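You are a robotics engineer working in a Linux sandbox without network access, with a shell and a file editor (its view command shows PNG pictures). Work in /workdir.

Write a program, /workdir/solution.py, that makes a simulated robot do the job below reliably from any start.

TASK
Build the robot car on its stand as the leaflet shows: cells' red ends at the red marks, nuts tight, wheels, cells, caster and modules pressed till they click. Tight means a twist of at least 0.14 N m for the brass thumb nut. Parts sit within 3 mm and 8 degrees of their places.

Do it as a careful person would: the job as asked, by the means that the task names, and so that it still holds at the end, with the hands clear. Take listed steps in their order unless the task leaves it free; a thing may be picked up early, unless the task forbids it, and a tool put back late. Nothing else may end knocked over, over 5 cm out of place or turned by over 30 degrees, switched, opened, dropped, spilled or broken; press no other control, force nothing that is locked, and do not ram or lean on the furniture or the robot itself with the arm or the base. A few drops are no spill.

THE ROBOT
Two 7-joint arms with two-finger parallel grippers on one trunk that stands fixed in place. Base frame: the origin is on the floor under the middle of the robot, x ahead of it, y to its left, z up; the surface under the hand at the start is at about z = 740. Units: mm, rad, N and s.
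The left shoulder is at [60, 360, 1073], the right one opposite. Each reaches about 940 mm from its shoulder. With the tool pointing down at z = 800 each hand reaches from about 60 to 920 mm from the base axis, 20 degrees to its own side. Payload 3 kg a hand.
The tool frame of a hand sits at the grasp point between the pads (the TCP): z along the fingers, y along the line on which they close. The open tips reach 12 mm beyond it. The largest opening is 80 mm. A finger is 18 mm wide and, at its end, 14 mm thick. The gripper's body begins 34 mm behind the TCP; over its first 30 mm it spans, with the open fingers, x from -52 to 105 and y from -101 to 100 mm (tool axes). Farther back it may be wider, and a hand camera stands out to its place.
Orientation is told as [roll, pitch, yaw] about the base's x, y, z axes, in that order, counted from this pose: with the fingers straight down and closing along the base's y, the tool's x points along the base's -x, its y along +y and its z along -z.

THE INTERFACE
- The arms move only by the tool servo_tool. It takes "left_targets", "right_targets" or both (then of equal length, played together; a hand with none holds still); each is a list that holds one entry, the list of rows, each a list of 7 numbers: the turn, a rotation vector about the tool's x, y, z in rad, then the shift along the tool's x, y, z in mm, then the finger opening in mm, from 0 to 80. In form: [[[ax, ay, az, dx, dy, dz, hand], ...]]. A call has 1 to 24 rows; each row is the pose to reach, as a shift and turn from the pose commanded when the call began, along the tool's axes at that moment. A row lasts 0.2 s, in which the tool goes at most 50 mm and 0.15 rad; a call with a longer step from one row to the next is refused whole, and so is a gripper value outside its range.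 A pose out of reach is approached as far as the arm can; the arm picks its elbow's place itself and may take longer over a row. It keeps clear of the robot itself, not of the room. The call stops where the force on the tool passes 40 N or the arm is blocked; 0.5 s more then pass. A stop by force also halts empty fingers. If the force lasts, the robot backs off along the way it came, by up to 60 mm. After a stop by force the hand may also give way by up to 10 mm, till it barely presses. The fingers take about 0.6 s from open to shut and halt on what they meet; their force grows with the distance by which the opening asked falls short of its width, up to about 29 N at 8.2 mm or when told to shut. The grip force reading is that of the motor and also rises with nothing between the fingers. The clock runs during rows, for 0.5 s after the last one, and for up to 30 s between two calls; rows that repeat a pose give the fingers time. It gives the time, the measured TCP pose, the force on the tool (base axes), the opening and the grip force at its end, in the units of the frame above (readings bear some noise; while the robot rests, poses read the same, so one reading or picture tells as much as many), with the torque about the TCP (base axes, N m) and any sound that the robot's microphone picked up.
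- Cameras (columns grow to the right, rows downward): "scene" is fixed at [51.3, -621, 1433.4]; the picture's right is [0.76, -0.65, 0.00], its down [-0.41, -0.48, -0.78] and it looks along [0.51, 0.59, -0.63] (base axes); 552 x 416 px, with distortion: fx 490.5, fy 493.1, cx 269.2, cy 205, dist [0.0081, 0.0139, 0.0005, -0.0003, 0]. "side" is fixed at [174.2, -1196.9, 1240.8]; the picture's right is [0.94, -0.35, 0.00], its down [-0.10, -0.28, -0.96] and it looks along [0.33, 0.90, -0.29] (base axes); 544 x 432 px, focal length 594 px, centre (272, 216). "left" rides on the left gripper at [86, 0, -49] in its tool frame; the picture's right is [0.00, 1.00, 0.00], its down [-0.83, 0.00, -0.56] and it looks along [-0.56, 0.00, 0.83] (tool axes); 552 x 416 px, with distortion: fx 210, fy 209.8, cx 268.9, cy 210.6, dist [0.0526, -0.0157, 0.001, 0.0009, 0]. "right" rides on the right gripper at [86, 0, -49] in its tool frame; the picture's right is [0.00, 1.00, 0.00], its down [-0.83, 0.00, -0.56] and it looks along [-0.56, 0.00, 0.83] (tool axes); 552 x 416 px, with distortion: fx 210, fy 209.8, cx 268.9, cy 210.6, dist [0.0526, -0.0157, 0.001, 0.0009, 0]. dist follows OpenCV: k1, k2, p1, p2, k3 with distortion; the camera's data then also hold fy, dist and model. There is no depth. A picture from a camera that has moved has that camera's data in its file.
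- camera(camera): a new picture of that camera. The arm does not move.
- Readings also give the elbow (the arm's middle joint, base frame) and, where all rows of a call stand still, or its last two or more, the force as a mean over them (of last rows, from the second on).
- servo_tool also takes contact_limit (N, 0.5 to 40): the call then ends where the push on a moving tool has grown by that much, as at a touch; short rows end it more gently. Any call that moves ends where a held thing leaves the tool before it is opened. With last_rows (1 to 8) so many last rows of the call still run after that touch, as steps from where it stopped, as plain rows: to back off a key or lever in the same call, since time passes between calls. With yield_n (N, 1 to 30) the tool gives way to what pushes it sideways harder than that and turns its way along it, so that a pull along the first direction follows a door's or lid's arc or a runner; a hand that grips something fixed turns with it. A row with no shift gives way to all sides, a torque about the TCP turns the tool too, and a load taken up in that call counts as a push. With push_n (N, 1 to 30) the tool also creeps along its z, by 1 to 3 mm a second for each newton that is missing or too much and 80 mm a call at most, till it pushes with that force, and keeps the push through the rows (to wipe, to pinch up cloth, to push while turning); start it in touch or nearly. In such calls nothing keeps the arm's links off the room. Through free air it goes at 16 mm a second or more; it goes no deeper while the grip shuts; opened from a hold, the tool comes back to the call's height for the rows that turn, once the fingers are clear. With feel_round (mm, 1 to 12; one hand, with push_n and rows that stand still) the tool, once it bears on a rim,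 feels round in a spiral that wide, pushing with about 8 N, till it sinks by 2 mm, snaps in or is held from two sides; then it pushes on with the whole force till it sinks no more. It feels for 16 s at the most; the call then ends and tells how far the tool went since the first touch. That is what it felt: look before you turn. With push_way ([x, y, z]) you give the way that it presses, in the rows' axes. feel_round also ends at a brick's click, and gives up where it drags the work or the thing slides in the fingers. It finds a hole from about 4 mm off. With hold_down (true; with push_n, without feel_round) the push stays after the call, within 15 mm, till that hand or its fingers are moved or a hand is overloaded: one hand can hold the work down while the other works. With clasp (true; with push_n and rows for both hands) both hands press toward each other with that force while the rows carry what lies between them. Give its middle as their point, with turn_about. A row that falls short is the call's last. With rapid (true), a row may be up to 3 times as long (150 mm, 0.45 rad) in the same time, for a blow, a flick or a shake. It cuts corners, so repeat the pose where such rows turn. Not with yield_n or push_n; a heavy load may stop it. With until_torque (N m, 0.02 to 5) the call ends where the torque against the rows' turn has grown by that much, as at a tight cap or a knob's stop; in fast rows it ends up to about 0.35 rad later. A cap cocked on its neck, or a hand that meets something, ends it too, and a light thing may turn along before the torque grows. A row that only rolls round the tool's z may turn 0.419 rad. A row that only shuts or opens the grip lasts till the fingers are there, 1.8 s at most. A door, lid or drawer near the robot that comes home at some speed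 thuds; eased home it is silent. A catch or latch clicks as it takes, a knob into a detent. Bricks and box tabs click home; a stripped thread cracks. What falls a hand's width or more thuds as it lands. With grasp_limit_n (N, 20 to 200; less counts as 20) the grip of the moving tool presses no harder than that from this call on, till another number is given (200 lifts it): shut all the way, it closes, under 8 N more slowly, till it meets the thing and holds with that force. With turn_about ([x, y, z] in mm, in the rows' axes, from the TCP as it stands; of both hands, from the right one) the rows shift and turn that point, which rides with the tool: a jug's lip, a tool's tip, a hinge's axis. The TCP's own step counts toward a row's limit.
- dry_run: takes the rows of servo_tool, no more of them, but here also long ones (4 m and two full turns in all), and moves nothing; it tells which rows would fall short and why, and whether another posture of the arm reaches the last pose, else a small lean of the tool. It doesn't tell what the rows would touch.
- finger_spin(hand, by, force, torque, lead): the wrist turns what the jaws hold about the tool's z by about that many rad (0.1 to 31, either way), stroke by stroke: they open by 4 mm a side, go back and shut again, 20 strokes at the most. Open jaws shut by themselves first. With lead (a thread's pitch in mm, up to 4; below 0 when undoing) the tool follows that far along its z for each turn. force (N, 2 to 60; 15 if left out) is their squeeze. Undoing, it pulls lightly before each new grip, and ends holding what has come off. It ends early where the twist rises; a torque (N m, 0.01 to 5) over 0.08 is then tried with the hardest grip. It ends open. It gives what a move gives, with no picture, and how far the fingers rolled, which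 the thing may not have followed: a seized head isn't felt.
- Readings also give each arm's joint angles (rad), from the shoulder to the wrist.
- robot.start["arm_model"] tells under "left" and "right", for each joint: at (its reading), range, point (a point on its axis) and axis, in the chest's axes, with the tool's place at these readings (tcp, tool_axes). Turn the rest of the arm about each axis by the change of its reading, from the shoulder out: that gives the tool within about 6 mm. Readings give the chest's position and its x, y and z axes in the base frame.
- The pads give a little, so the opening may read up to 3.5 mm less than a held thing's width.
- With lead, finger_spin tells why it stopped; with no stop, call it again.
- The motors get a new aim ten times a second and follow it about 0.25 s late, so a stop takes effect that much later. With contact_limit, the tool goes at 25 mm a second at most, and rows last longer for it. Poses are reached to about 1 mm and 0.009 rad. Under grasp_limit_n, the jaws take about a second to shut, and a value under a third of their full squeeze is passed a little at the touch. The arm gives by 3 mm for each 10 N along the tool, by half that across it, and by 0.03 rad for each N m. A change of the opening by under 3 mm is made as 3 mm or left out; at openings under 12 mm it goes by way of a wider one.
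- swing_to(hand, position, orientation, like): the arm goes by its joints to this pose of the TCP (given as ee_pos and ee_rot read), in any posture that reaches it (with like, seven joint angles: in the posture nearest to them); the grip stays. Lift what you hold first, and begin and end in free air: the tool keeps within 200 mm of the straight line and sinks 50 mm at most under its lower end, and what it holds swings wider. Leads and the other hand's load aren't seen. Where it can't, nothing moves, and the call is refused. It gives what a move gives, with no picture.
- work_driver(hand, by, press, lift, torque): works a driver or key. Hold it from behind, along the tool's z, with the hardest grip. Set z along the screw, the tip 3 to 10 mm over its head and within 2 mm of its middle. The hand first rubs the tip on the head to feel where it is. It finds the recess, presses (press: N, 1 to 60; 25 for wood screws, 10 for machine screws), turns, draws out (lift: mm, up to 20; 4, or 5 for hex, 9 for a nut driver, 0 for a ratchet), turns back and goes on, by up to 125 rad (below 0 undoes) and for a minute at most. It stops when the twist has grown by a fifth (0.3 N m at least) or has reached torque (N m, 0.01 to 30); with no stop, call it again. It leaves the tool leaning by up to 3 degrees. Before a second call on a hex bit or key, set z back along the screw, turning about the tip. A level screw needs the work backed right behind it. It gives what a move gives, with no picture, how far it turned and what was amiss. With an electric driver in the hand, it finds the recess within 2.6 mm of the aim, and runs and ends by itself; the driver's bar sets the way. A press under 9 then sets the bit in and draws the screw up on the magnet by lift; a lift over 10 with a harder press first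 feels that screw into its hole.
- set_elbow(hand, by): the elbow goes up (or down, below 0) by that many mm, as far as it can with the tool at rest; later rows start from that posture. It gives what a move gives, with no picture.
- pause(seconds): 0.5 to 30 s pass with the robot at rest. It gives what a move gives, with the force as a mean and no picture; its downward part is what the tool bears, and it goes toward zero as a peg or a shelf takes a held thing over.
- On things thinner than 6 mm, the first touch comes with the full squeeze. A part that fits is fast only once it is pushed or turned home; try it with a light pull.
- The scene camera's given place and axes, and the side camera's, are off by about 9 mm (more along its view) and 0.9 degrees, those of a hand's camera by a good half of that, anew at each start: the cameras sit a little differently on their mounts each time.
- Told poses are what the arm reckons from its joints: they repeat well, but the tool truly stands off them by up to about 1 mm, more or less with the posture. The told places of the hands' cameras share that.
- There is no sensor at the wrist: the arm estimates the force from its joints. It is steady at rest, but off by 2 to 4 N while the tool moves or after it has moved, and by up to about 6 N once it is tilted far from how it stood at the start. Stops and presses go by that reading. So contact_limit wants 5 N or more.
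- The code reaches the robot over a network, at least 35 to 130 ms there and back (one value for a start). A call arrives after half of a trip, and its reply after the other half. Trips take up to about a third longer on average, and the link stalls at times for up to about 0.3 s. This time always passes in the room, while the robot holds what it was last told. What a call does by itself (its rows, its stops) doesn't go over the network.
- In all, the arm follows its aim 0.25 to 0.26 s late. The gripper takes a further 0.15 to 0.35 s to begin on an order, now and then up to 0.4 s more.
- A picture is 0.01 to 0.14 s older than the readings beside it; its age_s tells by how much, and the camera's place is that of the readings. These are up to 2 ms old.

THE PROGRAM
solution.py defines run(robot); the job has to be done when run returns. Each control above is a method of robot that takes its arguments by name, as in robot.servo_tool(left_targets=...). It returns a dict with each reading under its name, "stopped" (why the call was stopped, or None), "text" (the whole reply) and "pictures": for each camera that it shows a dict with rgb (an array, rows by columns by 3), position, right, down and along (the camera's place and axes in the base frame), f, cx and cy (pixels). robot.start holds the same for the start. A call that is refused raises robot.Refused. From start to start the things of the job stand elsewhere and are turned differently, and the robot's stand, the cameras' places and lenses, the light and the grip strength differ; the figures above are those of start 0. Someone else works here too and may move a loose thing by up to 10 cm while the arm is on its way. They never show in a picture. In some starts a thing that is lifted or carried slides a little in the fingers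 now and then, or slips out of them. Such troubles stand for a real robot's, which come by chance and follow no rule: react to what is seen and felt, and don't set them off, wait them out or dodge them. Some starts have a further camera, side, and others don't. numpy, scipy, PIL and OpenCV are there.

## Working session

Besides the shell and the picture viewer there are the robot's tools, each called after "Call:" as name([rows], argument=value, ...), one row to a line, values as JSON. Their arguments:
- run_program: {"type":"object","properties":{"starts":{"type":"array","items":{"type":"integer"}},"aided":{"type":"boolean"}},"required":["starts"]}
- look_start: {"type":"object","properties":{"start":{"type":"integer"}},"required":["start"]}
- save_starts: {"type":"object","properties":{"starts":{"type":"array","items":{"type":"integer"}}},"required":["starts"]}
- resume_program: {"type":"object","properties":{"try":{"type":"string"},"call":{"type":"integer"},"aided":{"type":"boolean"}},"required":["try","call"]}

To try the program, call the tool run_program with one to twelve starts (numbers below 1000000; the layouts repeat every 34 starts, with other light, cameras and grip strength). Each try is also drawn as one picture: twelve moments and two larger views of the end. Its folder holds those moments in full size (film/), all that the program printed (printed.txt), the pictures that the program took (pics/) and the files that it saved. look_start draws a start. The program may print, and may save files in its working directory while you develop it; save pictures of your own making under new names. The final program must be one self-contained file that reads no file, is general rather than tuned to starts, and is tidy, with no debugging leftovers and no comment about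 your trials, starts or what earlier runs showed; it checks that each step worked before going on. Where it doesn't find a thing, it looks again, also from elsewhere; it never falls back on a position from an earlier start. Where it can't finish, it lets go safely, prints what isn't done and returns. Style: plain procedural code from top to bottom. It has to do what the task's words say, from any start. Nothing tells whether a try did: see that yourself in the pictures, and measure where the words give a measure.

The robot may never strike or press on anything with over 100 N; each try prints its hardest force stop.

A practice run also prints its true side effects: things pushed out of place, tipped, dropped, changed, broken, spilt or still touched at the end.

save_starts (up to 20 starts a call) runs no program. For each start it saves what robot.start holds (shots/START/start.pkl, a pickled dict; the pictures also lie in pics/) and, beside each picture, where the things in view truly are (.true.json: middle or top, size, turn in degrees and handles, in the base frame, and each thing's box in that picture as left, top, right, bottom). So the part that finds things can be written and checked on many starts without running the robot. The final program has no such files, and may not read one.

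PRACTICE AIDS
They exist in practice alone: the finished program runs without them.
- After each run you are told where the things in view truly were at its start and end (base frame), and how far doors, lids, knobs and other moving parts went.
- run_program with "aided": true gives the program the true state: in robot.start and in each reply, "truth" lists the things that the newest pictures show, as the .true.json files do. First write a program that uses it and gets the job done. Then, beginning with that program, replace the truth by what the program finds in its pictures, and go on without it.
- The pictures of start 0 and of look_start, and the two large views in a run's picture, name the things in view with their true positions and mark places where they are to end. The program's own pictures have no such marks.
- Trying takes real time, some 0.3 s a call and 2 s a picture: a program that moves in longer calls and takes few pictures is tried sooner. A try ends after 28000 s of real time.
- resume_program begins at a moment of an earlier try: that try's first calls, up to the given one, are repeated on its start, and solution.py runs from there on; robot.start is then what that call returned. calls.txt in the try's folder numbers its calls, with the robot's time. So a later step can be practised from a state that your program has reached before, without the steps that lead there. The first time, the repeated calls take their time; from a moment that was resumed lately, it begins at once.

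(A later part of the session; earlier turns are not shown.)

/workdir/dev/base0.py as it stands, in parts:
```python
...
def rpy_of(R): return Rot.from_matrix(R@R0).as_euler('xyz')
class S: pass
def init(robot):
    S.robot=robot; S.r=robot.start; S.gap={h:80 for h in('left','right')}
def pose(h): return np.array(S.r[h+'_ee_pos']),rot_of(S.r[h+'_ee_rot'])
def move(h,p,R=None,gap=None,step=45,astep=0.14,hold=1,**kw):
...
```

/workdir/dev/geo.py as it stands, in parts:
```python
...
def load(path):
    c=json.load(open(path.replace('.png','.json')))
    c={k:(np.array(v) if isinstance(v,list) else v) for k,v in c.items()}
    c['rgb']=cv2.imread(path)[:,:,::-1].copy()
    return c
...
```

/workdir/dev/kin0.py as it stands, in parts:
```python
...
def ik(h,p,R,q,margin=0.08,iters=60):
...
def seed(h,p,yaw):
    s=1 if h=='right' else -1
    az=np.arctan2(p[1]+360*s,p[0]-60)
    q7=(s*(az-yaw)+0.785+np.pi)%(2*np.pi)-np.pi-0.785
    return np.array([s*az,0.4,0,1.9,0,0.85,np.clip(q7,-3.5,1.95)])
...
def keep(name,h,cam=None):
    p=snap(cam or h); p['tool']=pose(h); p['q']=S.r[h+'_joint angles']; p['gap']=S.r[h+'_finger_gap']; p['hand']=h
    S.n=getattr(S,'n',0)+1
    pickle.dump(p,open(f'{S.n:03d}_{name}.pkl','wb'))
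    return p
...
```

```bash
cd /workdir; cat dev/vt.py dev/pm.py dev/base0.py dev/kin0.py
```

```text
import sys,glob,pickle,time
for f in ('a_geom','c_render'): exec(open(f'/workdir/src/{f}.py').read())
np.set_printoptions(precision=2,suppress=True,linewidth=160)
def mkview(p):
    cam=frame(p['position'],Rotation.from_matrix(np.array([p['right'],p['down'],p['along']]).T).as_matrix())
    op=np.ones(p['rgb'].shape[:2],bool)
    return dict(lens=lens_of(p),rgb=p['rgb'].astype(np.float32),told=cam,open=op,p=p)
def views(pat,mask=True):
    V=[mkview(pickle.load(open(f,'rb'))) for f in sorted(glob.glob('/workdir/runs/'+pat+'.pkl'))]
    if mask:
        for v in V: v['open'][268:]=False
    return V
def cam(v,mount): return v['told']@mount@v.get('own',np.eye(4))
def joint(sets,mount,sigmas,free_mount=True,pw=1e-2):
    """sets: list of [model,pose,views]"""
    for sg in sigmas:
        n=6*len(sets)+6;H=np.zeros((n,n));g=np.zeros(n);ag=[]
        for k,(m,T,V) in enumerate(sets):
            a=b=0
            for v in V:
                C=inverse(cam(v,mount))@T
                h,gg,a1,b1=edge_terms(v,[(m,C)],1,sg)[0];a+=a1;b+=b1
                J=np.zeros((6,n));J[:,6*k:6*k+6]=adjoint(C);J[:,-6:]=-np.eye(6)*free_mount
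                H+=J.T@h@J;g+=J.T@gg
            ag.append(a/max(b,1))
        d=np.linalg.solve(H+np.diag(np.tile([pw]*3+[pw*1e3]*3,n//6)),g)*1.2
        for k,s in enumerate(sets): s[1]=s[1]@frame(d[6*k:6*k+3],d[6*k+3:6*k+6])
        mount=mount@frame(d[-6:-3],d[-3:])
    return mount,np.array(ag)
def overlay(v,items,z=4,margin=10,win=None):
    lens=v['lens']
    if win is None: win=window_of(lens,carry(items[0][1],corners_of(items[0][0])),margin)
    img=v['rgb'][win[1]:win[3],win[0]:win[2]]
    img=(255*(np.clip(cv2.resize(img,None,fx=z,fy=z,interpolation=cv2.INTER_CUBIC),0,255)/255)**0.7).astype(np.uint8)
    ys,xs=np.mgrid[:img.shape[0],:img.shape[1]]
    uv=np.stack([(xs+0.5+0.5)/z-0.5+win[0],(ys+0.5+0.5)/z-0.5+win[1]],-1)
    fl=cv2.undistortPoints(uv.reshape(-1,1,2),lens['matrix'],lens['dist']).reshape(1,*xs.shape,2)
    M=lens['matrix'].copy();M[:2,2]=(M[:2,2]-win[:2]+0.5)*z-0.5;M[0,0]*=z;M[1,1]*=z
    L=dict(matrix=M,dist=lens['dist'],rays=np.stack([fl[...,0],fl[...,1],np.ones(fl.shape[:3])]).astype(np.float32),size=np.array(xs.shape[::-1]))
    lab=draw(L,items,np.r_[0,0,L['size']],1)['label'][0]
    e=np.zeros(lab.shape,bool);e[1:]|=lab[1:]!=lab[:-1];e[:,1:]|=lab[:,1:]!=lab[:,:-1]
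    img[e]=(img[e]*0.35+np.array([0,255,60])*0.65).astype(np.uint8)
    return img[::-1,::-1,::-1]
def tile(ims,out,W=1900):
    rows=[];cur=[]
    for i in ims:
        if cur and sum(c.shape[1] for c in cur)+i.shape[1]>W: rows.append(cur);cur=[]
        cur.append(i)
    rows.append(cur);R=[]
    W=max(sum(c.shape[1] for c in r) for r in rows)
    for r in rows:
        h=max(c.shape[0] for c in r);a=np.zeros((h,W,3),np.uint8);x=0
        for c in r: a[:c.shape[0],x:x+c.shape[1]]=c;x+=c.shape[1]
        R.append(a)
    cv2.imwrite('/workdir/v/'+out+'.png',np.vstack(R))
def coarse(m,V,mount,cands,sg=3):
    best=[]
    for T in cands:
        s=[[m,T,V]];_,a=joint(s,mount,[4,3,3,2,2,1.4],False);best.append((a[0],s[0][1]))
    best.sort(key=lambda b:-b[0]);return best[0][1],[round(b[0],2) for b in best]
def shapefit(fn,P,T,V,mount,sigmas,fixed=(),own=False,pose=True,mask=None):
    keys=[k for k in P if k not in fixed];n=len(keys);P=dict(P);P0=dict(P)
    for sg in sigmas:
        H=np.zeros((n+6,n+6));g=np.zeros(n+6);e=0.25*sg
        m=fn(**P);pert=[(fn(**{**P,k:P[k]+e}),fn(**{**P,k:P[k]-e})) for k in keys]
        for v in V:
            C=inverse(cam(v,mount))@T;lens=v['lens']
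            if own:
                for _ in range(2):
                    h,gg,_,_=edge_terms(v,[(m,C)],1,sg)[0];A=adjoint(frame(carry(C,corners_of(m).mean(0))))
                    cur=v.get('tw',np.zeros(6));pr=np.diag([own]*3+[own*1e5]*3)
                    d=np.linalg.solve(A.T@h@A+pr,A.T@gg-pr@cur);v['tw']=cur+d;x=A@v['tw'];v['own']=inverse(frame(x[:3],x[3:]));C=inverse(cam(v,mount))@T
            w=window_of(lens,carry(C,corners_of(m)),6+4*sg)
            if min(w[2:]-w[:2])<8: continue
            seen=v['rgb'][w[1]:w[3],w[0]:w[2]];D=draw(lens,[(m,C)],w);pt,means=paint(seen,D,3+2*sg);means=means.astype(np.float32)
            band=lambda i:blur(i,sg)-blur(i,2*sg+1)
            mb=band(blur(pt,.75));sb=band(seen)
            gr=lambda b:[cv2.Sobel(b,-1,dx,1-dx,scale=.125) for dx in(1,0)]
            gm,gs=gr(mb),gr(sb);r=1.5+sg;fl=(1.6/sg)**2
            mp=blur(sum((s*s).sum(2) for s in gm),r);sp=blur(sum((s*s).sum(2) for s in gs),r);cm=blur(sum((a*b).sum(2) for a,b in zip(gm,gs)),r)
            W=np.clip(.4+.6*cm/np.sqrt((mp+.1*fl)*(sp+.1*fl)),.15,1)**2/(.5*(mp+sp)+fl)*v['open'][w[1]:w[3],w[0]:w[2]]
            def diff(a,b,ee):
                la,lb=draw(lens,[a],w)['label'],draw(lens,[b],w)['label'];ch=la!=lb
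                d=np.zeros(la.shape+(3,),np.float32);d[ch]=means[la[ch]]-means[lb[ch]]
                return band(blur(d.mean(0),.75)).ravel()/(2*ee)
            J=[diff((a,C),(b,C),e) for a,b in pert]
            for k in range(6):
                d=np.zeros(6);d[k]=e if k<3 else e/max(15,np.abs(corners_of(m)).max()*.6)
                J.append(diff((m,C@frame(d[:3],d[3:])),(m,C@frame(-d[:3],-d[3:])),d[k])*pose)
            J=np.array(J,np.float64);Wr=np.repeat(W.ravel(),3)
            H+=(J*Wr)@J.T;g+=(J*Wr)@(sb-mb).ravel()
        lam=np.r_[[1.]*n,[1.]*3,[1e3]*3]
        d=np.linalg.solve(H+np.diag(lam),g)*1.2
        for k,x in zip(keys,d): P[k]+=float(np.clip(x,-1,1))
        T=T@frame(d[n:n+3],d[n+3:])
    print(' '.join(f'{k}={P[k]:.2f}' for k in P))
    return P,T
def rectify(v,mount,T,z,xr,yr,s=6,grid=10):
    xs=np.arange(xr[1],xr[0],-1/s);ys=np.arange(yr[1],yr[0],-1/s)
    Xg,Yg=np.meshgrid(xs,ys,indexing='ij');Pt=np.stack([Xg,Yg,np.full(Xg.shape,z)],-1).reshape(-1,3)
    uv=project(v['lens'],carry(inverse(cam(v,mount))@T,Pt)).reshape(*Xg.shape,2).astype(np.float32)
    img=cv2.remap(v['rgb'],uv[...,0],uv[...,1],cv2.INTER_CUBIC);img=(255*(np.clip(img,0,255)/255)**.65).astype(np.uint8)[:,:,::-1].copy()
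    o=img.copy()
    for x in range(int(np.ceil(xr[0]/grid))*grid,int(xr[1])+1,grid):
        r=int(round((xr[1]-x)*s));cv2.line(o,(0,r),(o.shape[1],r),(0,255,0),1)
    for y in range(int(np.ceil(yr[0]/grid))*grid,int(yr[1])+1,grid):
        c=int(round((yr[1]-y)*s));cv2.line(o,(c,0),(c,o.shape[0]),(0,255,0),1)
    img=cv2.addWeighted(o,.35,img,.65,0)
    for x in range(int(np.ceil(xr[0]/grid))*grid,int(xr[1])+1,grid): cv2.putText(img,str(x),(0,int((xr[1]-x)*s)+4),0,.4,(0,255,255),1)
    for y in range(int(np.ceil(yr[0]/grid))*grid,int(yr[1])+1,grid): cv2.putText(img,str(y),(int((yr[1]-y)*s)-10,10),0,.4,(0,255,255),1)
    return img
from vt import *
OR=(1.3,.6,.25);WH=(1.2,1.25,1.3);BK=(.25,.27,.3);BL=(.25,.4,.95);SB=(.3,.6,1.05);SI=(1.1,1.1,1.1);PU=(.6,.35,.9);YE=(1.25,1,.15);GR=(.15,.5,.25);RD=(1.1,.25,.22);BR=(.95,.7,.15);TE=(.25,.85,.75)
ALONG_X=spin(Y,90);ALONG_Y=spin(X,-90)
def lamp(hx=6,hy=6,h=21,bx=-7.5,bz=14.5,br=4.5):
    return [box((-hx,hx),(-hy,hy),(0,h),OR,0.4),placed(shift(bx,0,bz),ball(br,WH))]
def servo(hx=6,hy=11.5,h=22,ty=15.5,t0=16,t1=18,nr=5,s0=26,s1=34,sx=8.3,sy=11.2,w=2,fl=28):
    return [box((-hx,hx),(-hy,hy),(0,h),BL,0.4),box((-hx+.1,hx-.1),(-ty,ty),(t0,t1),BL),rod(nr,h,s0,WH),box((-sx+.2,sx-.2),(-sy+.2,sy-.2),(s0+.1,fl),WH)]+socket(0,0,sx-w,sy-w,w,s0,s1,WH,1.3)
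def sonar(px=5.5,py=8,ph=8,b0=3.2,b1=4.8,by=22.5,bz0=8,bz1=28,cr=8,cy=13,cz=18,cx=-8.8):
    return [box((-px,px),(-py,py),(0,ph),BK),box((b0,b1),(-by,by),(bz0,bz1),SB)]+[placed(shift(0,s*cy,cz)@ALONG_X,rod(cr,cx,b0,SI)) for s in(1,-1)]
def buzzer(hb=7,h0=6,r=6.5,h=19,dr=5):
    return [box((-hb,hb),(-hb,hb),(0,h0),BK),lathe([(r,h0),(r,h-1),(r-1,h-.1)],BK),rod(dr,h-1,h,WH)]
def radio(bx=9,by=5,bh=7,px=7.5,py=.8,h=33,cx=6,cy=2.5,c0=9,c1=23):
    return [box((-bx,bx),(-by,by),(0,bh),BK),box((-px,px),(-py,py),(bh,h),PU),box((-cx,cx),(-cy,cy),(c0,c1),SI)]
def motor(g0=-5,g1=32,hy=9.5,h=22,b0=-16,b1=-5.5,by=9,c0=-28,c1=-17,cy=8.5,k0=-32,k1=-29,ky=9.5,sx=21,sr=2.7,sl=23.5,bev=1,bb=2.5,cb=3,bh=10.5,ch=10):
    return [box((g0,g1),(-hy,hy),(0,h),YE,bev),box((b0,b1),(-by,by),(h/2-bh,h/2+bh),YE,bb),box((c0,c1),(-cy,cy),(h/2-ch,h/2+ch),SI,cb),box((k0,k1),(-ky,ky),(0,h),BK,.6),placed(shift(sx,0,h/2)@ALONG_Y,rod(sr,hy,sl,WH,12))]
def nut(r=10.3,z0=4,h=14,cr=6.5,hr=2.5):
    return [rod(r,z0,h,BR),rod(cr,0,z0,BR),rod(hr,h-1,h+.05,BK,12)]
def caster(fr=14,fh=3,kr=9,kh=16,sr=9.5,sh=-12,br=6.5,bz=-12.5):
    return [rod(fr,0,fh,WH,24),lathe([(kr,fh),(kr,kh-1),(kr-1,kh)],WH),lathe([(sr-2,sh),(sr,sh+2),(sr,0)],WH),placed(shift(z=bz),ball(br,SI))]
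def wheel(r=28.6,h=20,ro=22,ri=20.5,hub=5.5,sw=2,hh=20.2):
    m=[rod(r,0,h,BK,30),rod(ro,h-1,h+.05,WH,30),rod(ri,h-1,h+.1,(.3,.3,.31),30),rod(hub,h-1,hh+.2,RD)]
    return m+[placed(spin(Z,72*k),box((3,ri+.5),(-sw,sw),(h-1,h+.15),WH)) for k in range(5)]
def defaults(fn):
    import inspect
    return {k:float(p.default) for k,p in inspect.signature(fn).parameters.items()}
def lying(c,yaw,fn,rots):
    m=fn();cs=corners_of(m);mid=(cs.min(0)+cs.max(0))/2
    return [shift(*c)@spin(Z,yaw+a)@r@shift(*-mid) for a in (0,90,180,270) for r in rots]
import numpy as np, cv2, time, pickle, os
from scipy.spatial.transform import Rotation as Rot
R0=np.diag([-1.,1,-1])
def rot_of(rpy): return Rot.from_euler('xyz',rpy).as_matrix()@R0
def rpy_of(R): return Rot.from_matrix(R@R0).as_euler('xyz')
class S: pass
def init(robot):
    S.robot=robot; S.r=robot.start; S.gap={h:80 for h in('left','right')}
def pose(h): return np.array(S.r[h+'_ee_pos']),rot_of(S.r[h+'_ee_rot'])
def move(h,p,R=None,gap=None,step=45,astep=0.14,hold=1,**kw):
    if gap is not None: S.gap[h]=gap
    while True:
        p0,Ra=pose(h)
        if R is None: R=Ra
        d=Ra.T@(np.array(p)-p0); a=Rot.from_matrix(Ra.T@R).as_rotvec()
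        n=max(1,int(np.ceil(max(np.linalg.norm(d)/step,np.linalg.norm(a)/astep))))
        m=min(n,24-hold)
        rows=[list(a*(i+1)/n)+list(d*(i+1)/n)+[S.gap[h]] for i in range(m)]
        rows+=[rows[-1]]*hold
        S.r=S.robot.servo_tool(**{h+'_targets':[[list(map(float,r)) for r in rows]]},**kw)
        if m==n or S.r['stopped']: break
    if S.r['stopped']: print('STOP',S.r['stopped'])
    return S.r
def snap(c):
    r=S.robot.camera(camera=c); return r['pictures'][c]
CAMP=np.array([86.,0,-49]); CAMZ=np.array([-0.5625,0,0.8268])
def look(h,target,R,dist):
    c=np.array(target)-dist*R@CAMZ
    move(h,c-R@CAMP,R,hold=2)
    return snap(h)
def skew(v):
    return np.array([[0,-v[2],v[1]],[v[2],0,-v[0]],[-v[1],v[0],0.]])
def fk(h,q):
    m=S.robot.start['arm_model'][h] if 'arm_model' in S.robot.start else S.model[h]
    R=np.eye(3);t=np.array([0,0,1073.]);ax=[];pt=[]
    for a,p,q0,qi in zip(np.array(m['axis']),np.array(m['point']),m['at'],q):
        a=a/np.linalg.norm(a)
        ax.append(R@a);pt.append(R@p+t);K=skew(a);d=qi-q0
        Ri=np.eye(3)+np.sin(d)*K+(1-np.cos(d))*K@K
        t=t+R@(p-Ri@p);R=R@Ri
    return R@np.array(m['tcp'])+t,R@np.array(m['tool_axes']).T,np.array(ax),np.array(pt)
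def ik(h,p,R,q,margin=0.08,iters=60):
    m=S.robot.start['arm_model'][h];lo,hi=np.array(m['range']).T;lo=lo+margin;hi=hi-margin;lo[3]=0.55
    q=np.array(q,float)
    for i in range(iters):
        pc,Rc,ax,pt=fk(h,q)
        e=np.r_[(p-pc)/300,Rot.from_matrix(R@Rc.T).as_rotvec()]
        if np.abs(e).max()<1e-3: return q
        J=np.r_[np.cross(ax,pc-pt).T/300,ax.T]
        for k in range(2):
            dq=J.T@np.linalg.solve(J@J.T+1e-3*np.eye(6),e)
            bad=((q<=lo)&(dq<0))|((q>=hi)&(dq>0))
            if not bad.any():break
            J[:,bad]=0
        q=np.clip(q+dq*min(1,0.4/np.abs(dq).max()),lo,hi)
    return None
def seed(h,p,yaw):
    s=1 if h=='right' else -1
    az=np.arctan2(p[1]+360*s,p[0]-60)
    q7=(s*(az-yaw)+0.785+np.pi)%(2*np.pi)-np.pi-0.785
    return np.array([s*az,0.4,0,1.9,0,0.85,np.clip(q7,-3.5,1.95)])
def swing(h,p,R,yaw):
    q=ik(h,np.array(p),R,seed(h,p,yaw))
    if q is None: return False
    try:
        S.r=S.robot.swing_to(hand=h,position=[float(v) for v in p],orientation=[float(v) for v in rpy_of(R)],like=[float(v) for v in q])
    except S.robot.Refused as e:
        print('refused',e); return False

    return True
def keep(name,h,cam=None):
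    p=snap(cam or h); p['tool']=pose(h); p['q']=S.r[h+'_joint angles']; p['gap']=S.r[h+'_finger_gap']; p['hand']=h
    S.n=getattr(S,'n',0)+1
    pickle.dump(p,open(f'{S.n:03d}_{name}.pkl','wb'))
    return p
def orbit(h,name,t,views):
    s=1 if h=='right' else -1
    az=np.arctan2(t[1]+360*s,t[0]-60)
    for dy,pitch,dist in views:
        yaw=az+s*np.radians(dy);R=rot_of([0,np.radians(pitch),yaw])
        p=np.array(t)-dist*R@CAMZ-R@CAMP
        q=ik(h,p,R,seed(h,p,yaw))
        if q is None: print('no ik',name,dy,pitch); continue
        p0,Ra=pose(h)
        far=np.linalg.norm(p-p0)>130 or Rot.from_matrix(Ra.T@R).magnitude()>1.7
        if far:
            move(h,[p0[0],p0[1],max(p0[2],900)])
            if not swing(h,[p[0],p[1],max(p[2],900)],R,yaw): continue
        move(h,p,R,hold=2)
        pass
        keep(name,h)
```

View /workdir/start0/pics/000_scene.png

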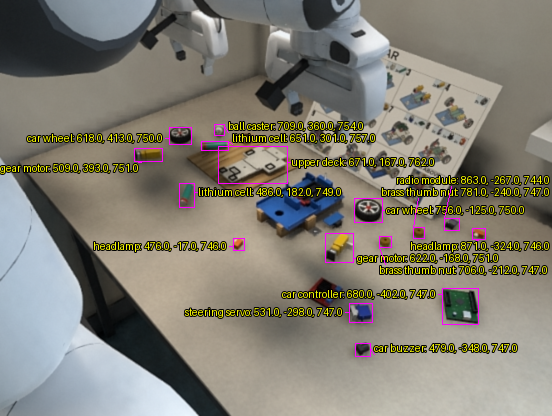

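```bash
cd /workdir; ls v runs/006_start4 runs/005_start0 shots/0 shots/0/pics; cat shots/0/pics/*scene.true.json | head -c 3000; cat solution.py | tail -30
```

```text
runs/005_start0:
001_driver.pkl
002_driver.pkl
003_driver.pkl
004_driver.pkl
005_driver.pkl
006_driver.pkl
007_driver.pkl
008_driver.pkl
009_driver.pkl
010_driver.pkl
011_driver.pkl
012_driver.pkl
013_driver.pkl
014_driver.pkl
015_driver.pkl
calls.txt
film
film.png
pics
printed.txt
solution.py

runs/006_start4:
001_deck.pkl
002_deck.pkl
003_deck.pkl
004_deck.pkl
005_deck.pkl
006_deck.pkl
007_deck.pkl
008_deck.pkl
009_deck.pkl
010_deck.pkl
011_deck.pkl
012_deck.pkl
013_deck.pkl
014_caster.pkl
015_caster.pkl
016_caster.pkl
017_caster.pkl
018_caster.pkl
019_caster.pkl
020_caster.pkl
021_caster.pkl
022_caster.pkl
023_caster.pkl
024_caster.pkl
025_caster.pkl
026_caster.pkl
027_caster.pkl
028_caster.pkl
029_chassis.pkl
030_chassis.pkl
031_chassis.pkl
032_chassis.pkl
033_chassis.pkl
034_chassis.pkl
035_chassis.pkl
036_chassis.pkl
037_chassis.pkl
038_chassis.pkl
039_chassis.pkl
040_chassis.pkl
041_chassis.pkl
042_chassis.pkl
043_chassis.pkl
calls.txt
film
film.png
pics
printed.txt
solution.py

shots/0:
pics
start.pkl

shots/0/pics:
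000_left.json
000_left.png
000_left.true.json
000_right.json
000_right.png
000_right.true.json
000_scene.json
000_scene.png
000_scene.true.json
000_side.json
000_side.png
000_side.true.json

v:
a.png
b.png
c.png
s0.png
s1.png
scenes.png
{"time_s": 0.0, "things": [{"name": "gear motor", "centre": [509.0, 393.0, 751.0], "size": [64.0, 22.0, 33.0], "yaw": -29.0, "tilt": 90, "foot_top_z": [740.0, 762.0], "box": [134, 148, 162, 161]}, {"name": "gear motor", "centre": [622.0, -168.0, 751.0], "size": [64.0, 22.0, 33.0], "yaw": 16.0, "tilt": 90, "foot_top_z": [740.0, 762.0], "box": [325, 233, 353, 262]}, {"name": "upper deck", "centre": [671.0, 167.0, 762.0], "size": [104.0, 170.0, 9.0], "yaw": -92.0, "tilt": 0, "foot_top_z": [758.0, 767.0], "box": [218, 146, 287, 183]}, {"name": "lithium cell", "centre": [651.0, 301.0, 757.0], "size": [18.0, 65.0, 18.0], "yaw": -120.0, "tilt": 18, "foot_top_z": [744.0, 770.0], "box": [201, 141, 228, 150]}, {"name": "lithium cell", "centre": [486.0, 182.0, 749.0], "size": [18.0, 65.0, 18.0], "yaw": -47.0, "tilt": 0, "foot_top_z": [740.0, 758.0], "box": [179, 183, 194, 207]}, {"name": "ball caster", "centre": [709.0, 360.0, 754.0], "size": [28.0, 28.0, 35.0], "yaw": -132.0, "tilt": 90, "foot_top_z": [740.0, 768.0], "box": [214, 124, 224, 135]}, {"name": "car wheel", "centre": [618.0, 413.0, 750.0], "size": [58.0, 58.0, 20.0], "yaw": -81.0, "tilt": 0, "foot_top_z": [740.0, 760.0], "box": [169, 127, 191, 144]}, {"name": "car wheel", "centre": [756.0, -125.0, 750.0], "size": [58.0, 58.0, 20.0], "yaw": 114.0, "tilt": 0, "foot_top_z": [740.0, 760.0], "box": [354, 198, 382, 222]}, {"name": "brass thumb nut", "centre": [706.0, -212.0, 747.0], "size": [21.0, 21.0, 14.0], "yaw": -146.0, "tilt": 0, "foot_top_z": [740.0, 754.0], "box": [379, 236, 391, 247]},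 {"name": "brass thumb nut", "centre": [781.0, -240.0, 747.0], "size": [21.0, 21.0, 14.0], "yaw": -72.0, "tilt": 0, "foot_top_z": [740.0, 754.0], "box": [413, 227, 424, 238]}, {"name": "car controller", "centre": [680.0, -402.0, 747.0], "size": [53.0, 67.0, 15.0], "yaw": 130.0, "tilt": 0, "foot_top_z": [740.0, 755.0], "box": [442, 288, 478, 324]}, {"name": "steering servo", "centre": [531.0, -298.0, 747.0], "size": [31.0, 17.0, 34.0], "yaw": -123.0, "tilt": 85, "foot_top_z": [738.0, 757.0], "box": [349, 303, 372, 322]}, {"name": "headlamp", "centre": [476.0, -17.0, 746.0], "size": [12.0, 18.0, 21.0], "yaw": 101.0, "tilt": 90, "foot_top_z": [740.0, 752.0], "box": [233, 238, 244, 250]}, {"name": "headlamp", "centre": [871.0, -324.0, 746.0], "size": [12.0, 18.0, 21.0], "yaw": -173.0, "tilt": 90, "foot_top_z": [740.0, 752.0], "box": [472, 228, 485, 239]}, {"name": "car buzzer", "centre": [479.0, -348.0, 747.0], "size": [14.0, 14.0, 19.0], "yaw": -18.0, "tilt": 90, "foot_top_z": [740.0, 754.0], "box": [355, 343, 370, 356]}, {"name": "radio module", "centre": [863.0, -267.0, 744.0], "size": [10.0, 18.0, 33.0], "yaw": 8.0, "tilt": 95, "foot_top_z": [738.0, 751.0], "box": [444, 218, 459, 230]}]}    init(robot)
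    x=round(robot.start['right_ee_pos'][0])
    V=[(0,0,100),(-50,0,100),(-100,0,100),(-100,-25,75),(-50,-25,75),(0,-25,75),(0,30,120),(50,0,100),(100,0,100),(150,0,100),(195,0,100),(195,-25,75),(150,-25,75),(100,-25,75),(50,-25,75)]
    def far(V,k): return [(a,b,d+k) for a,b,d in V]
    if x==496:
        move('left',[400,450,1050])
        print(robot.dry_run(right_targets=[[[0,0,0,-300,0,0,80],[0,0,0,-600,0,0,80]]])['text'])
        orbit('right','servo',[431,-298,747],V)
        orbit('right','lamp',[486,-381,746],V)
        orbit('right','ctrl',[358,-358,747],far(V,10))
        orbit('right','motor',[553,-253,751],far(V,15))
        orbit('right','sonar',[673,-517,748],V)
        orbit('right','buzzer',[764,-418,747],V[:9])
        orbit('right','radio',[785,-303,744],V[:9])
        orbit('right','wheel',[660,-264,750],far(V[:9],10))
        orbit('right','nut',[696,-390,747],V[:7])
    elif x==517:
        move('right',[400,-360,1050])
        W=[(0,0,135),(-50,0,135),(-100,0,135),(-100,-25,110),(-50,-25,110),(0,-25,110),(0,30,140),(50,0,135),(100,0,135),(150,0,135),(150,-25,120),(100,-25,120),(50,-25,110)]
        orbit('left','deck',[557,136,762],W)
        orbit('left','caster',[629,296,754],far(V,5))
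        orbit('left','chassis',[635,-65,775],far(W,15))
        orbit('left','chassis',[705,-68,780],[(0,30,140),(-60,0,120),(40,0,120),(-100,-20,110),(100,-20,110)])
        R=rot_of([0,-0.45,0]);up=np.array([0.505,0,0.863])
        move('left',[600,200,950]); swing('left',[650,150,950],R,0)
        for v,y in ((45,160),(45,70),(130,90),(130,170),(215,200),(215,130)):
            look('left',np.array([833,y,740])+up*(v+25),R,125)
    else:
        move('left',[400,450,1050])
        orbit('right','driver',[516,-220,750],far(V,15))
```

```bash
cd /workdir; cat > dev/exp1.py <<'EOF'
def tool(z,x):
    z=np.array(z,float);z/=np.linalg.norm(z);x=np.array(x,float);x-=z*(x@z);x/=np.linalg.norm(x)
    return np.array([x,np.cross(z,x),z]).T
def goto(h,p,R,q0=None):
    best=None
    rng=np.random.default_rng(0)
    for k in range(12):
        s=seed(h,p,0)+(rng.normal(size=7)*[.4,.3,.5,.3,.8,.6,1.5] if k else 0)
        q=ik(h,np.array(p,float),R,s)
        if q is None: continue
        c=abs(q[2])+0.3*np.abs(q-np.array(S.r[h+'_joint angles'])).sum()
        if best is None or c<best[0]: best=(c,q)
    if best is None: print('no ik');return False
    try: S.r=S.robot.swing_to(hand=h,position=[float(v) for v in p],orientation=[float(v) for v in rpy_of(R)],like=[float(v) for v in best[1]])
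    except S.robot.Refused as e: print('refused',e);return False
    return True
def touch(h,R,z0,xy,tag):
    move(h,[*xy,z0],R,hold=2)
    r=move(h,[*xy,z0-45],R,step=3,hold=0,contact_limit=6)
    p,Rm=pose(h)
    print(tag,'h=%.1f'%(p[2]-740),'F',r[h+'_force'],'M',r[h+'_moment'],'err%.1f'%np.degrees(Rot.from_matrix(Rm.T@R).magnitude()))
    move(h,[*xy,z0+15],R)
def run(robot):
    init(robot)
    x=round(robot.start['right_ee_pos'][0]);h='right'
    xy=(385,-130)
    if x==524:
        move('left',[450,330,1050])
        for side,angles in ((1,(0,10,20,25,30,40,55)),(-1,(10,20,30,40,50,55,60,70,80))):
            R=tool([0,0,-1],[0,-side,0]); goto(h,[*xy,900],R)
            for a in angles:
                s,c=np.sin(np.radians(a)),np.cos(np.radians(a))
                R=tool([0,s,-c],[0,-side*c,-side*s])
                est=max(12*c+9*s,(105*s-34*c) if side>0 else (52*s-34*c))
                S.gap[h]=20
                touch(h,R,740+est+14,xy,f'pitch {side*a}')
            move(h,[*xy,900],tool([0,0,-1],[0,-side,0]))
        goto(h,[*xy,900],tool([0,0,-1],[-1,0,0]))
        for g,a in ((0,0),(80,0),(20,10),(20,20),(20,30),(20,-30),(80,30),(20,45)):
            s,c=np.sin(np.radians(a)),np.cos(np.radians(a));S.gap[h]=g
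            touch(h,tool([0,s,-c],[-1,0,0]),740+max(12*c+(g/2+14)*abs(s),101*abs(s)-34*c)+14,xy,f'roll {a} gap {g}')
    else:
        C=np.array([480.,0,930])
        S.gap['left']=S.gap['right']=14
        move('left',[450,250,1000]);move('right',[450,-250,1000])
        for tag,aR,aL,xR,xL in (('par112',56,56,[0,-1,0],[0,1,0]),('par90',45,45,[0,-1,0],[0,1,0]),('perp112',56,56,[0,-1,0],[-1,0,0]),('perp90',45,45,[0,-1,0],[-1,0,0]),('par130 cams up',65,65,[0,1,0],[0,-1,0]),('par112 one cam up',56,56,[0,-1,0],[0,-1,0])):
            zR=np.array([0,np.sin(np.radians(aR)),-np.cos(np.radians(aR))]);zL=np.array([0,-np.sin(np.radians(aL)),-np.cos(np.radians(aL))])
            RR,RL=tool(zR,xR),tool(zL,xL)
            ok=goto('right',C-zR*90,RR) and goto('left',C-zL*90,RL)
            if not ok: continue
            keep(tag.replace(' ','_'),'left');keep(tag.replace(' ','_'),'right')
            move('right',C,RR)
            rows=[[0,0,0,0,0,d,14] for d in (20,40,50,55,60,63,66,69,72)]
            print(tag,robot.dry_run(left_targets=[rows])['text'][:300])
            r=move('left',C-zL*24,RL,step=10,contact_limit=8)
            print('  got',np.round((C-pose('left')[0])@zL,1),np.round(pose('right')[0]-C,1),r['left_force'],r['text'][:150])
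            keep(tag.replace(' ','_'),'left');keep(tag.replace(' ','_'),'right');keep(tag.replace(' ','_'),'right','scene')
            move('left',C-zL*120,RL);move('right',C-zR*120,RR)
EOF
cat dev/base0.py dev/kin0.py dev/exp1.py > solution.py; nproc; free -m
```

```text
2
               total        used        free      shared  buff/cache   available
Mem:            3984         218        3864          13          51        3766
Swap:              0           0           0
```

Call:
run_program(starts=[0,4])

```text
start 0: the program ran to its end; ended at 129 s after 78 calls; force stops 2, the hardest at 40 N; side effects: none; picture: runs/007_start0/film.png
truly, at the start (base frame, mm): gear motor middle [509.0, 393.0, 751.0], turned -29.0 degrees; gear motor middle [622.0, -168.0, 751.0], turned 16.0 degrees; upper deck middle [671.0, 167.0, 762.0], turned -92.0 degrees; lithium cell middle [651.0, 301.0, 757.0], turned -120.0 degrees; lithium cell middle [486.0, 182.0, 749.0], turned -47.0 degrees; ball caster middle [709.0, 360.0, 754.0], turned -132.0 degrees; car wheel middle [618.0, 413.0, 750.0], turned -81.0 degrees; car wheel middle [756.0, -125.0, 750.0], turned 114.0 degrees; brass thumb nut middle [706.0, -212.0, 747.0], turned -146.0 degrees; brass thumb nut middle [781.0, -240.0, 747.0], turned -72.0 degrees; car controller middle [680.0, -402.0, 747.0], turned 130.0 degrees; steering servo middle [531.0, -298.0, 747.0], turned -123.0 degrees; headlamp middle [476.0, -17.0, 746.0], turned 101.0 degrees; headlamp middle [871.0, -324.0, 746.0], turned -173.0 degrees; car buzzer middle [479.0, -348.0, 747.0], turned -18.0 degrees; radio module middle [863.0, -267.0, 744.0], turned 8.0 degrees
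truly, at the end (base frame, mm): gear motor middle [509.0, 393.0, 751.0], turned -29.0 degrees; gear motor middle [622.0, -168.0, 751.0], turned 16.0 degrees; upper deck middle [671.0, 167.0, 762.0], turned -92.0 degrees; lithium cell middle [651.0, 301.0, 757.0], turned -120.0 degrees; lithium cell middle [486.0, 182.0, 749.0], turned -47.0 degrees; ball caster middle [709.0, 360.0, 754.0], turned -132.0 degrees; car wheel middle [618.0, 413.0, 750.0], turned -81.0 degrees; car wheel middle [756.0, -125.0, 750.0], turned 114.0 degrees; brass thumb nut middle [706.0, -212.0, 747.0], turned -146.0 degrees; brass thumb nut middle [781.0, -240.0, 747.0], turned -72.0 degrees; car controller middle [680.0, -402.0, 747.0], turned 130.0 degrees; steering servo middle [531.0, -298.0, 747.0], turned -123.0 degrees; headlamp middle [476.0, -17.0, 746.0], turned 101.0 degrees; headlamp middle [871.0, -324.0, 746.0], turned -173.0 degrees; car buzzer middle [479.0, -348.0, 747.0], turned -18.0 degrees; radio module middle [863.0, -267.0, 744.0], turned 8.0 degrees
 pose now lies on the row's line, as far along as the tool got
pitch -60 h=22.5 F [0.2, -1.8, -1.2] M [-0.06, -0.24, 0.23] err0.2
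STOP stopped in row 8 (right hand): the force on the tool changed by as much as was asked; the commanded pose now lies on the row's line, as far along as the tool got
pitch -70 h=33.1 F [-0.7, -2.4, -1.0] M [-0.11, -0.26, 0.35] err0.5
STOP stopped in row 7 (right hand): the force on the tool changed by as much as was asked; the commanded pose now lies on the row's line, as far along as the tool got
pitch -80 h=43.4 F [-0.4, -1.6, -3.3] M [0.01, -0.34, 0.24] err0.3
STOP stopped in row 7 (right hand): the force on the tool changed by as much as was asked; the commanded pose now lies on the row's line, as far along as the tool got
roll 0 gap 0 h=12.4 F [-0.2, 0.1, 0.2] M [0.05, -0.06, 0.16] err0.2
STOP stopped in row 7 (right hand): the force on the tool changed by as much as was asked; the commanded pose now lies on the row's line, as far along as the tool got
roll 0 gap 80 h=12.5 F [0.4, 0.3, 0.0] M [-0.04, -0.11, 0.16] err0.2
STOP stopped in row 7 (right hand): the force on the tool changed by as much as was asked; the commanded pose now lies on the row's line, as far along as the tool got
roll 10 gap 20 h=16.3 F [-0.7, -0.4, 0.0] M [-0.08, -0.17, -0.09] err0.3
STOP stopped in row 7 (right hand): the force on the tool changed by as much as was asked; the commanded pose now lies on the row's line, as far along as the tool got
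roll 20 gap 20 h=20.0 F [-0.1, -0.3, 0.3] M [-0.18, -0.05, 0.28] err0.3
STOP stopped in row 7 (right hand): the force on the tool changed by as much as was asked; the commanded pose now lies on the row's line, as far along as the tool got
roll 30 gap 20 h=22.7 F [1.1, 0.4, -0.3] M [-0.27, -0.03, 0.29] err0.2
STOP stopped in row 7 (right hand): the force on the tool changed by as much as was asked; the commanded pose now lies on the row's line, as far along as the tool got
roll -30 gap 20 h=23.1 F [0.9, -0.3, 1.2] M [-0.09, -0.06, 0.1] err0.5
STOP stopped in row 6 (right hand): the force on the tool changed by as much as was asked; the commanded pose now lies on the row's line, as far along as the tool got
roll 30 gap 80 h=37.8 F [-1.6, 0.2, 0.4] M [-0.27, -0.24, 0.1] err0.3
STOP stopped in row 9 (right hand): the force on the tool changed by as much as was asked; the commanded pose now lies on the row's line, as far along as the tool got
roll 45 gap 20 h=40.9 F [-0.3, 0.3, -1.7] M [0.14, -0.25, 0.19] err0.5

start 4: the program ran to its end; ended at 81 s after 74 calls; force stops 0; side effects: none; picture: runs/007_start4/film.png
truly, at the start (base frame, mm): gear motor middle [643.0, 350.0, 751.0], turned -2.0 degrees; gear motor middle [568.0, -222.0, 751.0], turned -17.0 degrees; upper deck middle [557.0, 136.0, 762.0], turned -99.0 degrees; lithium cell middle [533.0, 270.0, 755.0], turned -99.0 degrees; lithium cell middle [526.0, 226.0, 755.0], turned -99.0 degrees; ball caster middle [629.0, 296.0, 754.0], turned 89.0 degrees; car wheel middle [787.0, 328.0, 750.0], turned 98.0 degrees; car wheel middle [680.0, -173.0, 750.0], turned -107.0 degrees; brass thumb nut middle [786.0, -98.0, 747.0], turned -94.0 degrees; brass thumb nut middle [811.0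, -255.0, 747.0], turned 130.0 degrees; car controller middle [471.0, -145.0, 747.0], turned 124.0 degrees; steering servo middle [708.0, -300.0, 747.0], turned 58.0 degrees; headlamp middle [606.0, -463.0, 746.0], turned 24.0 degrees; headlamp middle [796.0, -305.0, 746.0], turned 176.0 degrees; car buzzer middle [646.0, -377.0, 747.0], turned -127.0 degrees; radio module middle [842.0, -376.0, 744.0], turned 65.0 degrees
truly, at the end (base frame, mm): gear motor middle [643.0, 350.0, 751.0], turned -2.0 degrees; gear motor middle [568.0, -222.0, 751.0], turned -17.0 degrees; upper deck middle [557.0, 136.0, 762.0], turned -99.0 degrees; lithium cell middle [533.0, 270.0, 755.0], turned -99.0 degrees; lithium cell middle [526.0, 226.0, 755.0], turned -99.0 degrees; ball caster middle [629.0, 296.0, 754.0], turned 89.0 degrees; car wheel middle [787.0, 328.0, 750.0], turned 98.0 degrees; car wheel middle [680.0, -173.0, 750.0], turned -107.0 degrees; brass thumb nut middle [786.0, -98.0, 747.0], turned -94.0 degrees; brass thumb nut middle [811.0, -255.0, 747.0], turned 130.0 degrees; car controller middle [471.0, -145.0, 747.0], turned 124.0 degrees; steering servo middle [708.0, -300.0, 747.0], turned 58.0 degrees; headlamp middle [606.0, -463.0, 746.0], turned 24.0 degrees; headlamp middle [796.0, -305.0, 746.0], turned 176.0 degrees; car buzzer middle [646.0, -377.0, 747.0], turned -127.0 degrees; radio module middle [842.0, -376.0, 744.0], turned 65.0 degrees
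par112 every row is in reach
  got 24.4 [-0.2 -1.1 -0.3] [-2.5, 2.4, 1.1] t: 16.8
left_ee_pos: [480.0, 20.5, 943.2]
left_ee_rot: [-0.005, -0.972, -1.566]
left_force: [-2.5, 2.4, 1.1]
left_moment: [-0.19, 0.02, 0.18]
left_fin
par90 every row is in reach
  got 23.8 [-0.3 -0.1 -0.1] [0.4, 1.6, -0.2] t: 27.3
left_ee_pos: [480.0, 17.1, 946.6]
left_ee_rot: [0.0, -0.784, -1.569]
left_force: [0.4, 1.6, -0.2]
left_moment: [-0.27, 0.16, 0.02]
left_finger
perp112 every row is in reach
  got 24.9 [ 0.2 -0.5 -0.3] [-1.4, 4.7, 1.2] t: 39.0
left_ee_pos: [479.6, 20.6, 944.0]
left_ee_rot: [-0.975, 0.0, -0.003]
left_force: [-1.4, 4.7, 1.2]
left_moment: [-0.51, 0.16, 0.07]
left_finger
perp90 every row is in reach
  got 23.9 [-0.4  0.6 -0.5] [-0.5, 1.6, 0.1] t: 49.3
left_ee_pos: [480.4, 16.7, 947.1]
left_ee_rot: [-0.784, 0.0, -0.002]
left_force: [-0.5, 1.6, 0.1]
left_moment: [-0.26, 0.1, 0.12]
left_finger_
par130 cams up every row is in reach
  got 25.2 [ 0.6 -1.7 -1.1] [-1.2, 6.8, 3.0] t: 63.9
left_ee_pos: [480.0, 23.0, 940.3]
left_ee_rot: [0.004, 1.129, 1.573]
left_force: [-1.2, 6.8, 3.0]
left_moment: [-0.35, 0.23, -0.11]
left_finge
par112 one cam up every row is in reach
  got 24.9 [ 0.4 -0.3 -0.5] [0.3, 3.9, 2.0] t: 78.2
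left_ee_pos: [479.8, 20.9, 943.5]
left_ee_rot: [-0.002, 0.974, 1.572]
left_force: [0.3, 3.9, 2.0]
left_moment: [-0.36, 0.11, 0.02]
left_finger
```

```bash
cd /workdir; grep -v STOP runs/007_start0/printed.txt; grep STOP runs/007_start0/printed.txt | sort | uniq -c | cut -c1-200; python - <<'EOF'
import cv2,pickle,glob,numpy as np
fs=sorted(glob.glob('runs/007_start4/*.pkl'))
ims=[]
for f in fs:
    p=pickle.load(open(f,'rb'));i=p['rgb'][:,:,::-1].copy();cv2.putText(i,f.split('/')[-1],(5,15),0,.5,(0,255,0),1);ims.append(i)
sel=[0,1,2,3,4,10,11,12,13,14,25,27]
cv2.imwrite('v/a.png',np.vstack([np.hstack([ims[k] for k in sel[r*3:r*3+3]]) for r in range(4)]))
EOF
```

```text
pitch 0 h=12.5 F [-0.6, 0.2, 0.3] M [-0.09, -0.24, 0.1] err0.3
pitch 10 h=13.7 F [-0.2, 0.8, -0.1] M [-0.22, -0.07, 0.04] err0.3
pitch 20 h=14.5 F [-0.8, -0.4, -0.8] M [-0.01, -0.03, 0.25] err0.2
pitch 25 h=15.0 F [-1.0, -1.4, 1.3] M [-0.28, -0.06, 0.12] err0.2
pitch 30 h=15.2 F [-0.4, -1.4, 0.8] M [-0.01, -0.21, 0.12] err0.1
pitch 40 h=23.8 F [-0.9, 0.5, -1.3] M [-0.21, -0.33, 0.1] err0.2
pitch 55 h=49.3 F [-0.5, -0.1, -1.0] M [-0.13, -0.29, 0.1] err0.4
pitch -10 h=13.6 F [0.0, -0.1, -0.2] M [-0.1, -0.05, 0.17] err0.4
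pitch -20 h=14.6 F [0.2, 1.0, -1.3] M [-0.09, -0.14, 0.25] err0.1
pitch -30 h=15.1 F [-0.7, -0.5, 0.5] M [-0.09, -0.21, 0.17] err0.3
pitch -40 h=15.0 F [-0.6, 0.2, -1.3] M [-0.13, -0.19, 0.13] err0.3
pitch -50 h=14.6 F [1.1, -0.2, -1.1] M [-0.16, -0.14, 0.17] err0.2
pitch -55 h=16.3 F [0.5, -0.3, -2.5] M [0.15, -0.34, 0.24] err0.3
pitch -60 h=22.5 F [0.2, -1.8, -1.2] M [-0.06, -0.24, 0.23] err0.2
pitch -70 h=33.1 F [-0.7, -2.4, -1.0] M [-0.11, -0.26, 0.35] err0.5
pitch -80 h=43.4 F [-0.4, -1.6, -3.3] M [0.01, -0.34, 0.24] err0.3
roll 0 gap 0 h=12.4 F [-0.2, 0.1, 0.2] M [0.05, -0.06, 0.16] err0.2
roll 0 gap 80 h=12.5 F [0.4, 0.3, 0.0] M [-0.04, -0.11, 0.16] err0.2
roll 10 gap 20 h=16.3 F [-0.7, -0.4, 0.0] M [-0.08, -0.17, -0.09] err0.3
roll 20 gap 20 h=20.0 F [-0.1, -0.3, 0.3] M [-0.18, -0.05, 0.28] err0.3
roll 30 gap 20 h=22.7 F [1.1, 0.4, -0.3] M [-0.27, -0.03, 0.29] err0.2
roll -30 gap 20 h=23.1 F [0.9, -0.3, 1.2] M [-0.09, -0.06, 0.1] err0.5
roll 30 gap 80 h=37.8 F [-1.6, 0.2, 0.4] M [-0.27, -0.24, 0.1] err0.3
roll 45 gap 20 h=40.9 F [-0.3, 0.3, -1.7] M [0.14, -0.25, 0.19] err0.5
      1 STOP stopped in row 10 (right hand): the force on the tool changed by as much as was asked; the commanded pose now lies on the row's line, as far along as the tool got
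      1 STOP stopped in row 12 (right hand): the force on the tool changed by as much as was asked; the commanded pose now lies on the row's line, as far along as the tool got
      1 STOP stopped in row 13 (right hand): the force on the tool changed by as much as was asked; the commanded pose now lies on the row's line, as far along as the tool got
      1 STOP stopped in row 6 (right hand): the force on the tool changed by as much as was asked; the commanded pose now lies on the row's line, as far along as the tool got
      1 STOP stopped in row 6 (right hand): the force on the tool passed its limit at 40 N (the readings are from after the stop); the commanded pose is now the measured one
     12 STOP stopped in row 7 (right hand): the force on the tool changed by as much as was asked; the commanded pose now lies on the row's line, as far along as the tool got
      1 STOP stopped in row 7 (right hand): the force on the tool passed its limit at 40 N (the readings are from after the stop); the commanded pose is now the measured one
      3 STOP stopped in row 8 (right hand): the force on the tool changed by as much as was asked; the commanded pose now lies on the row's line, as far along as the tool got
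      3 STOP stopped in row 9 (right hand): the force on the tool changed by as much as was asked; the commanded pose now lies on the row's line, as far along as the tool got
```

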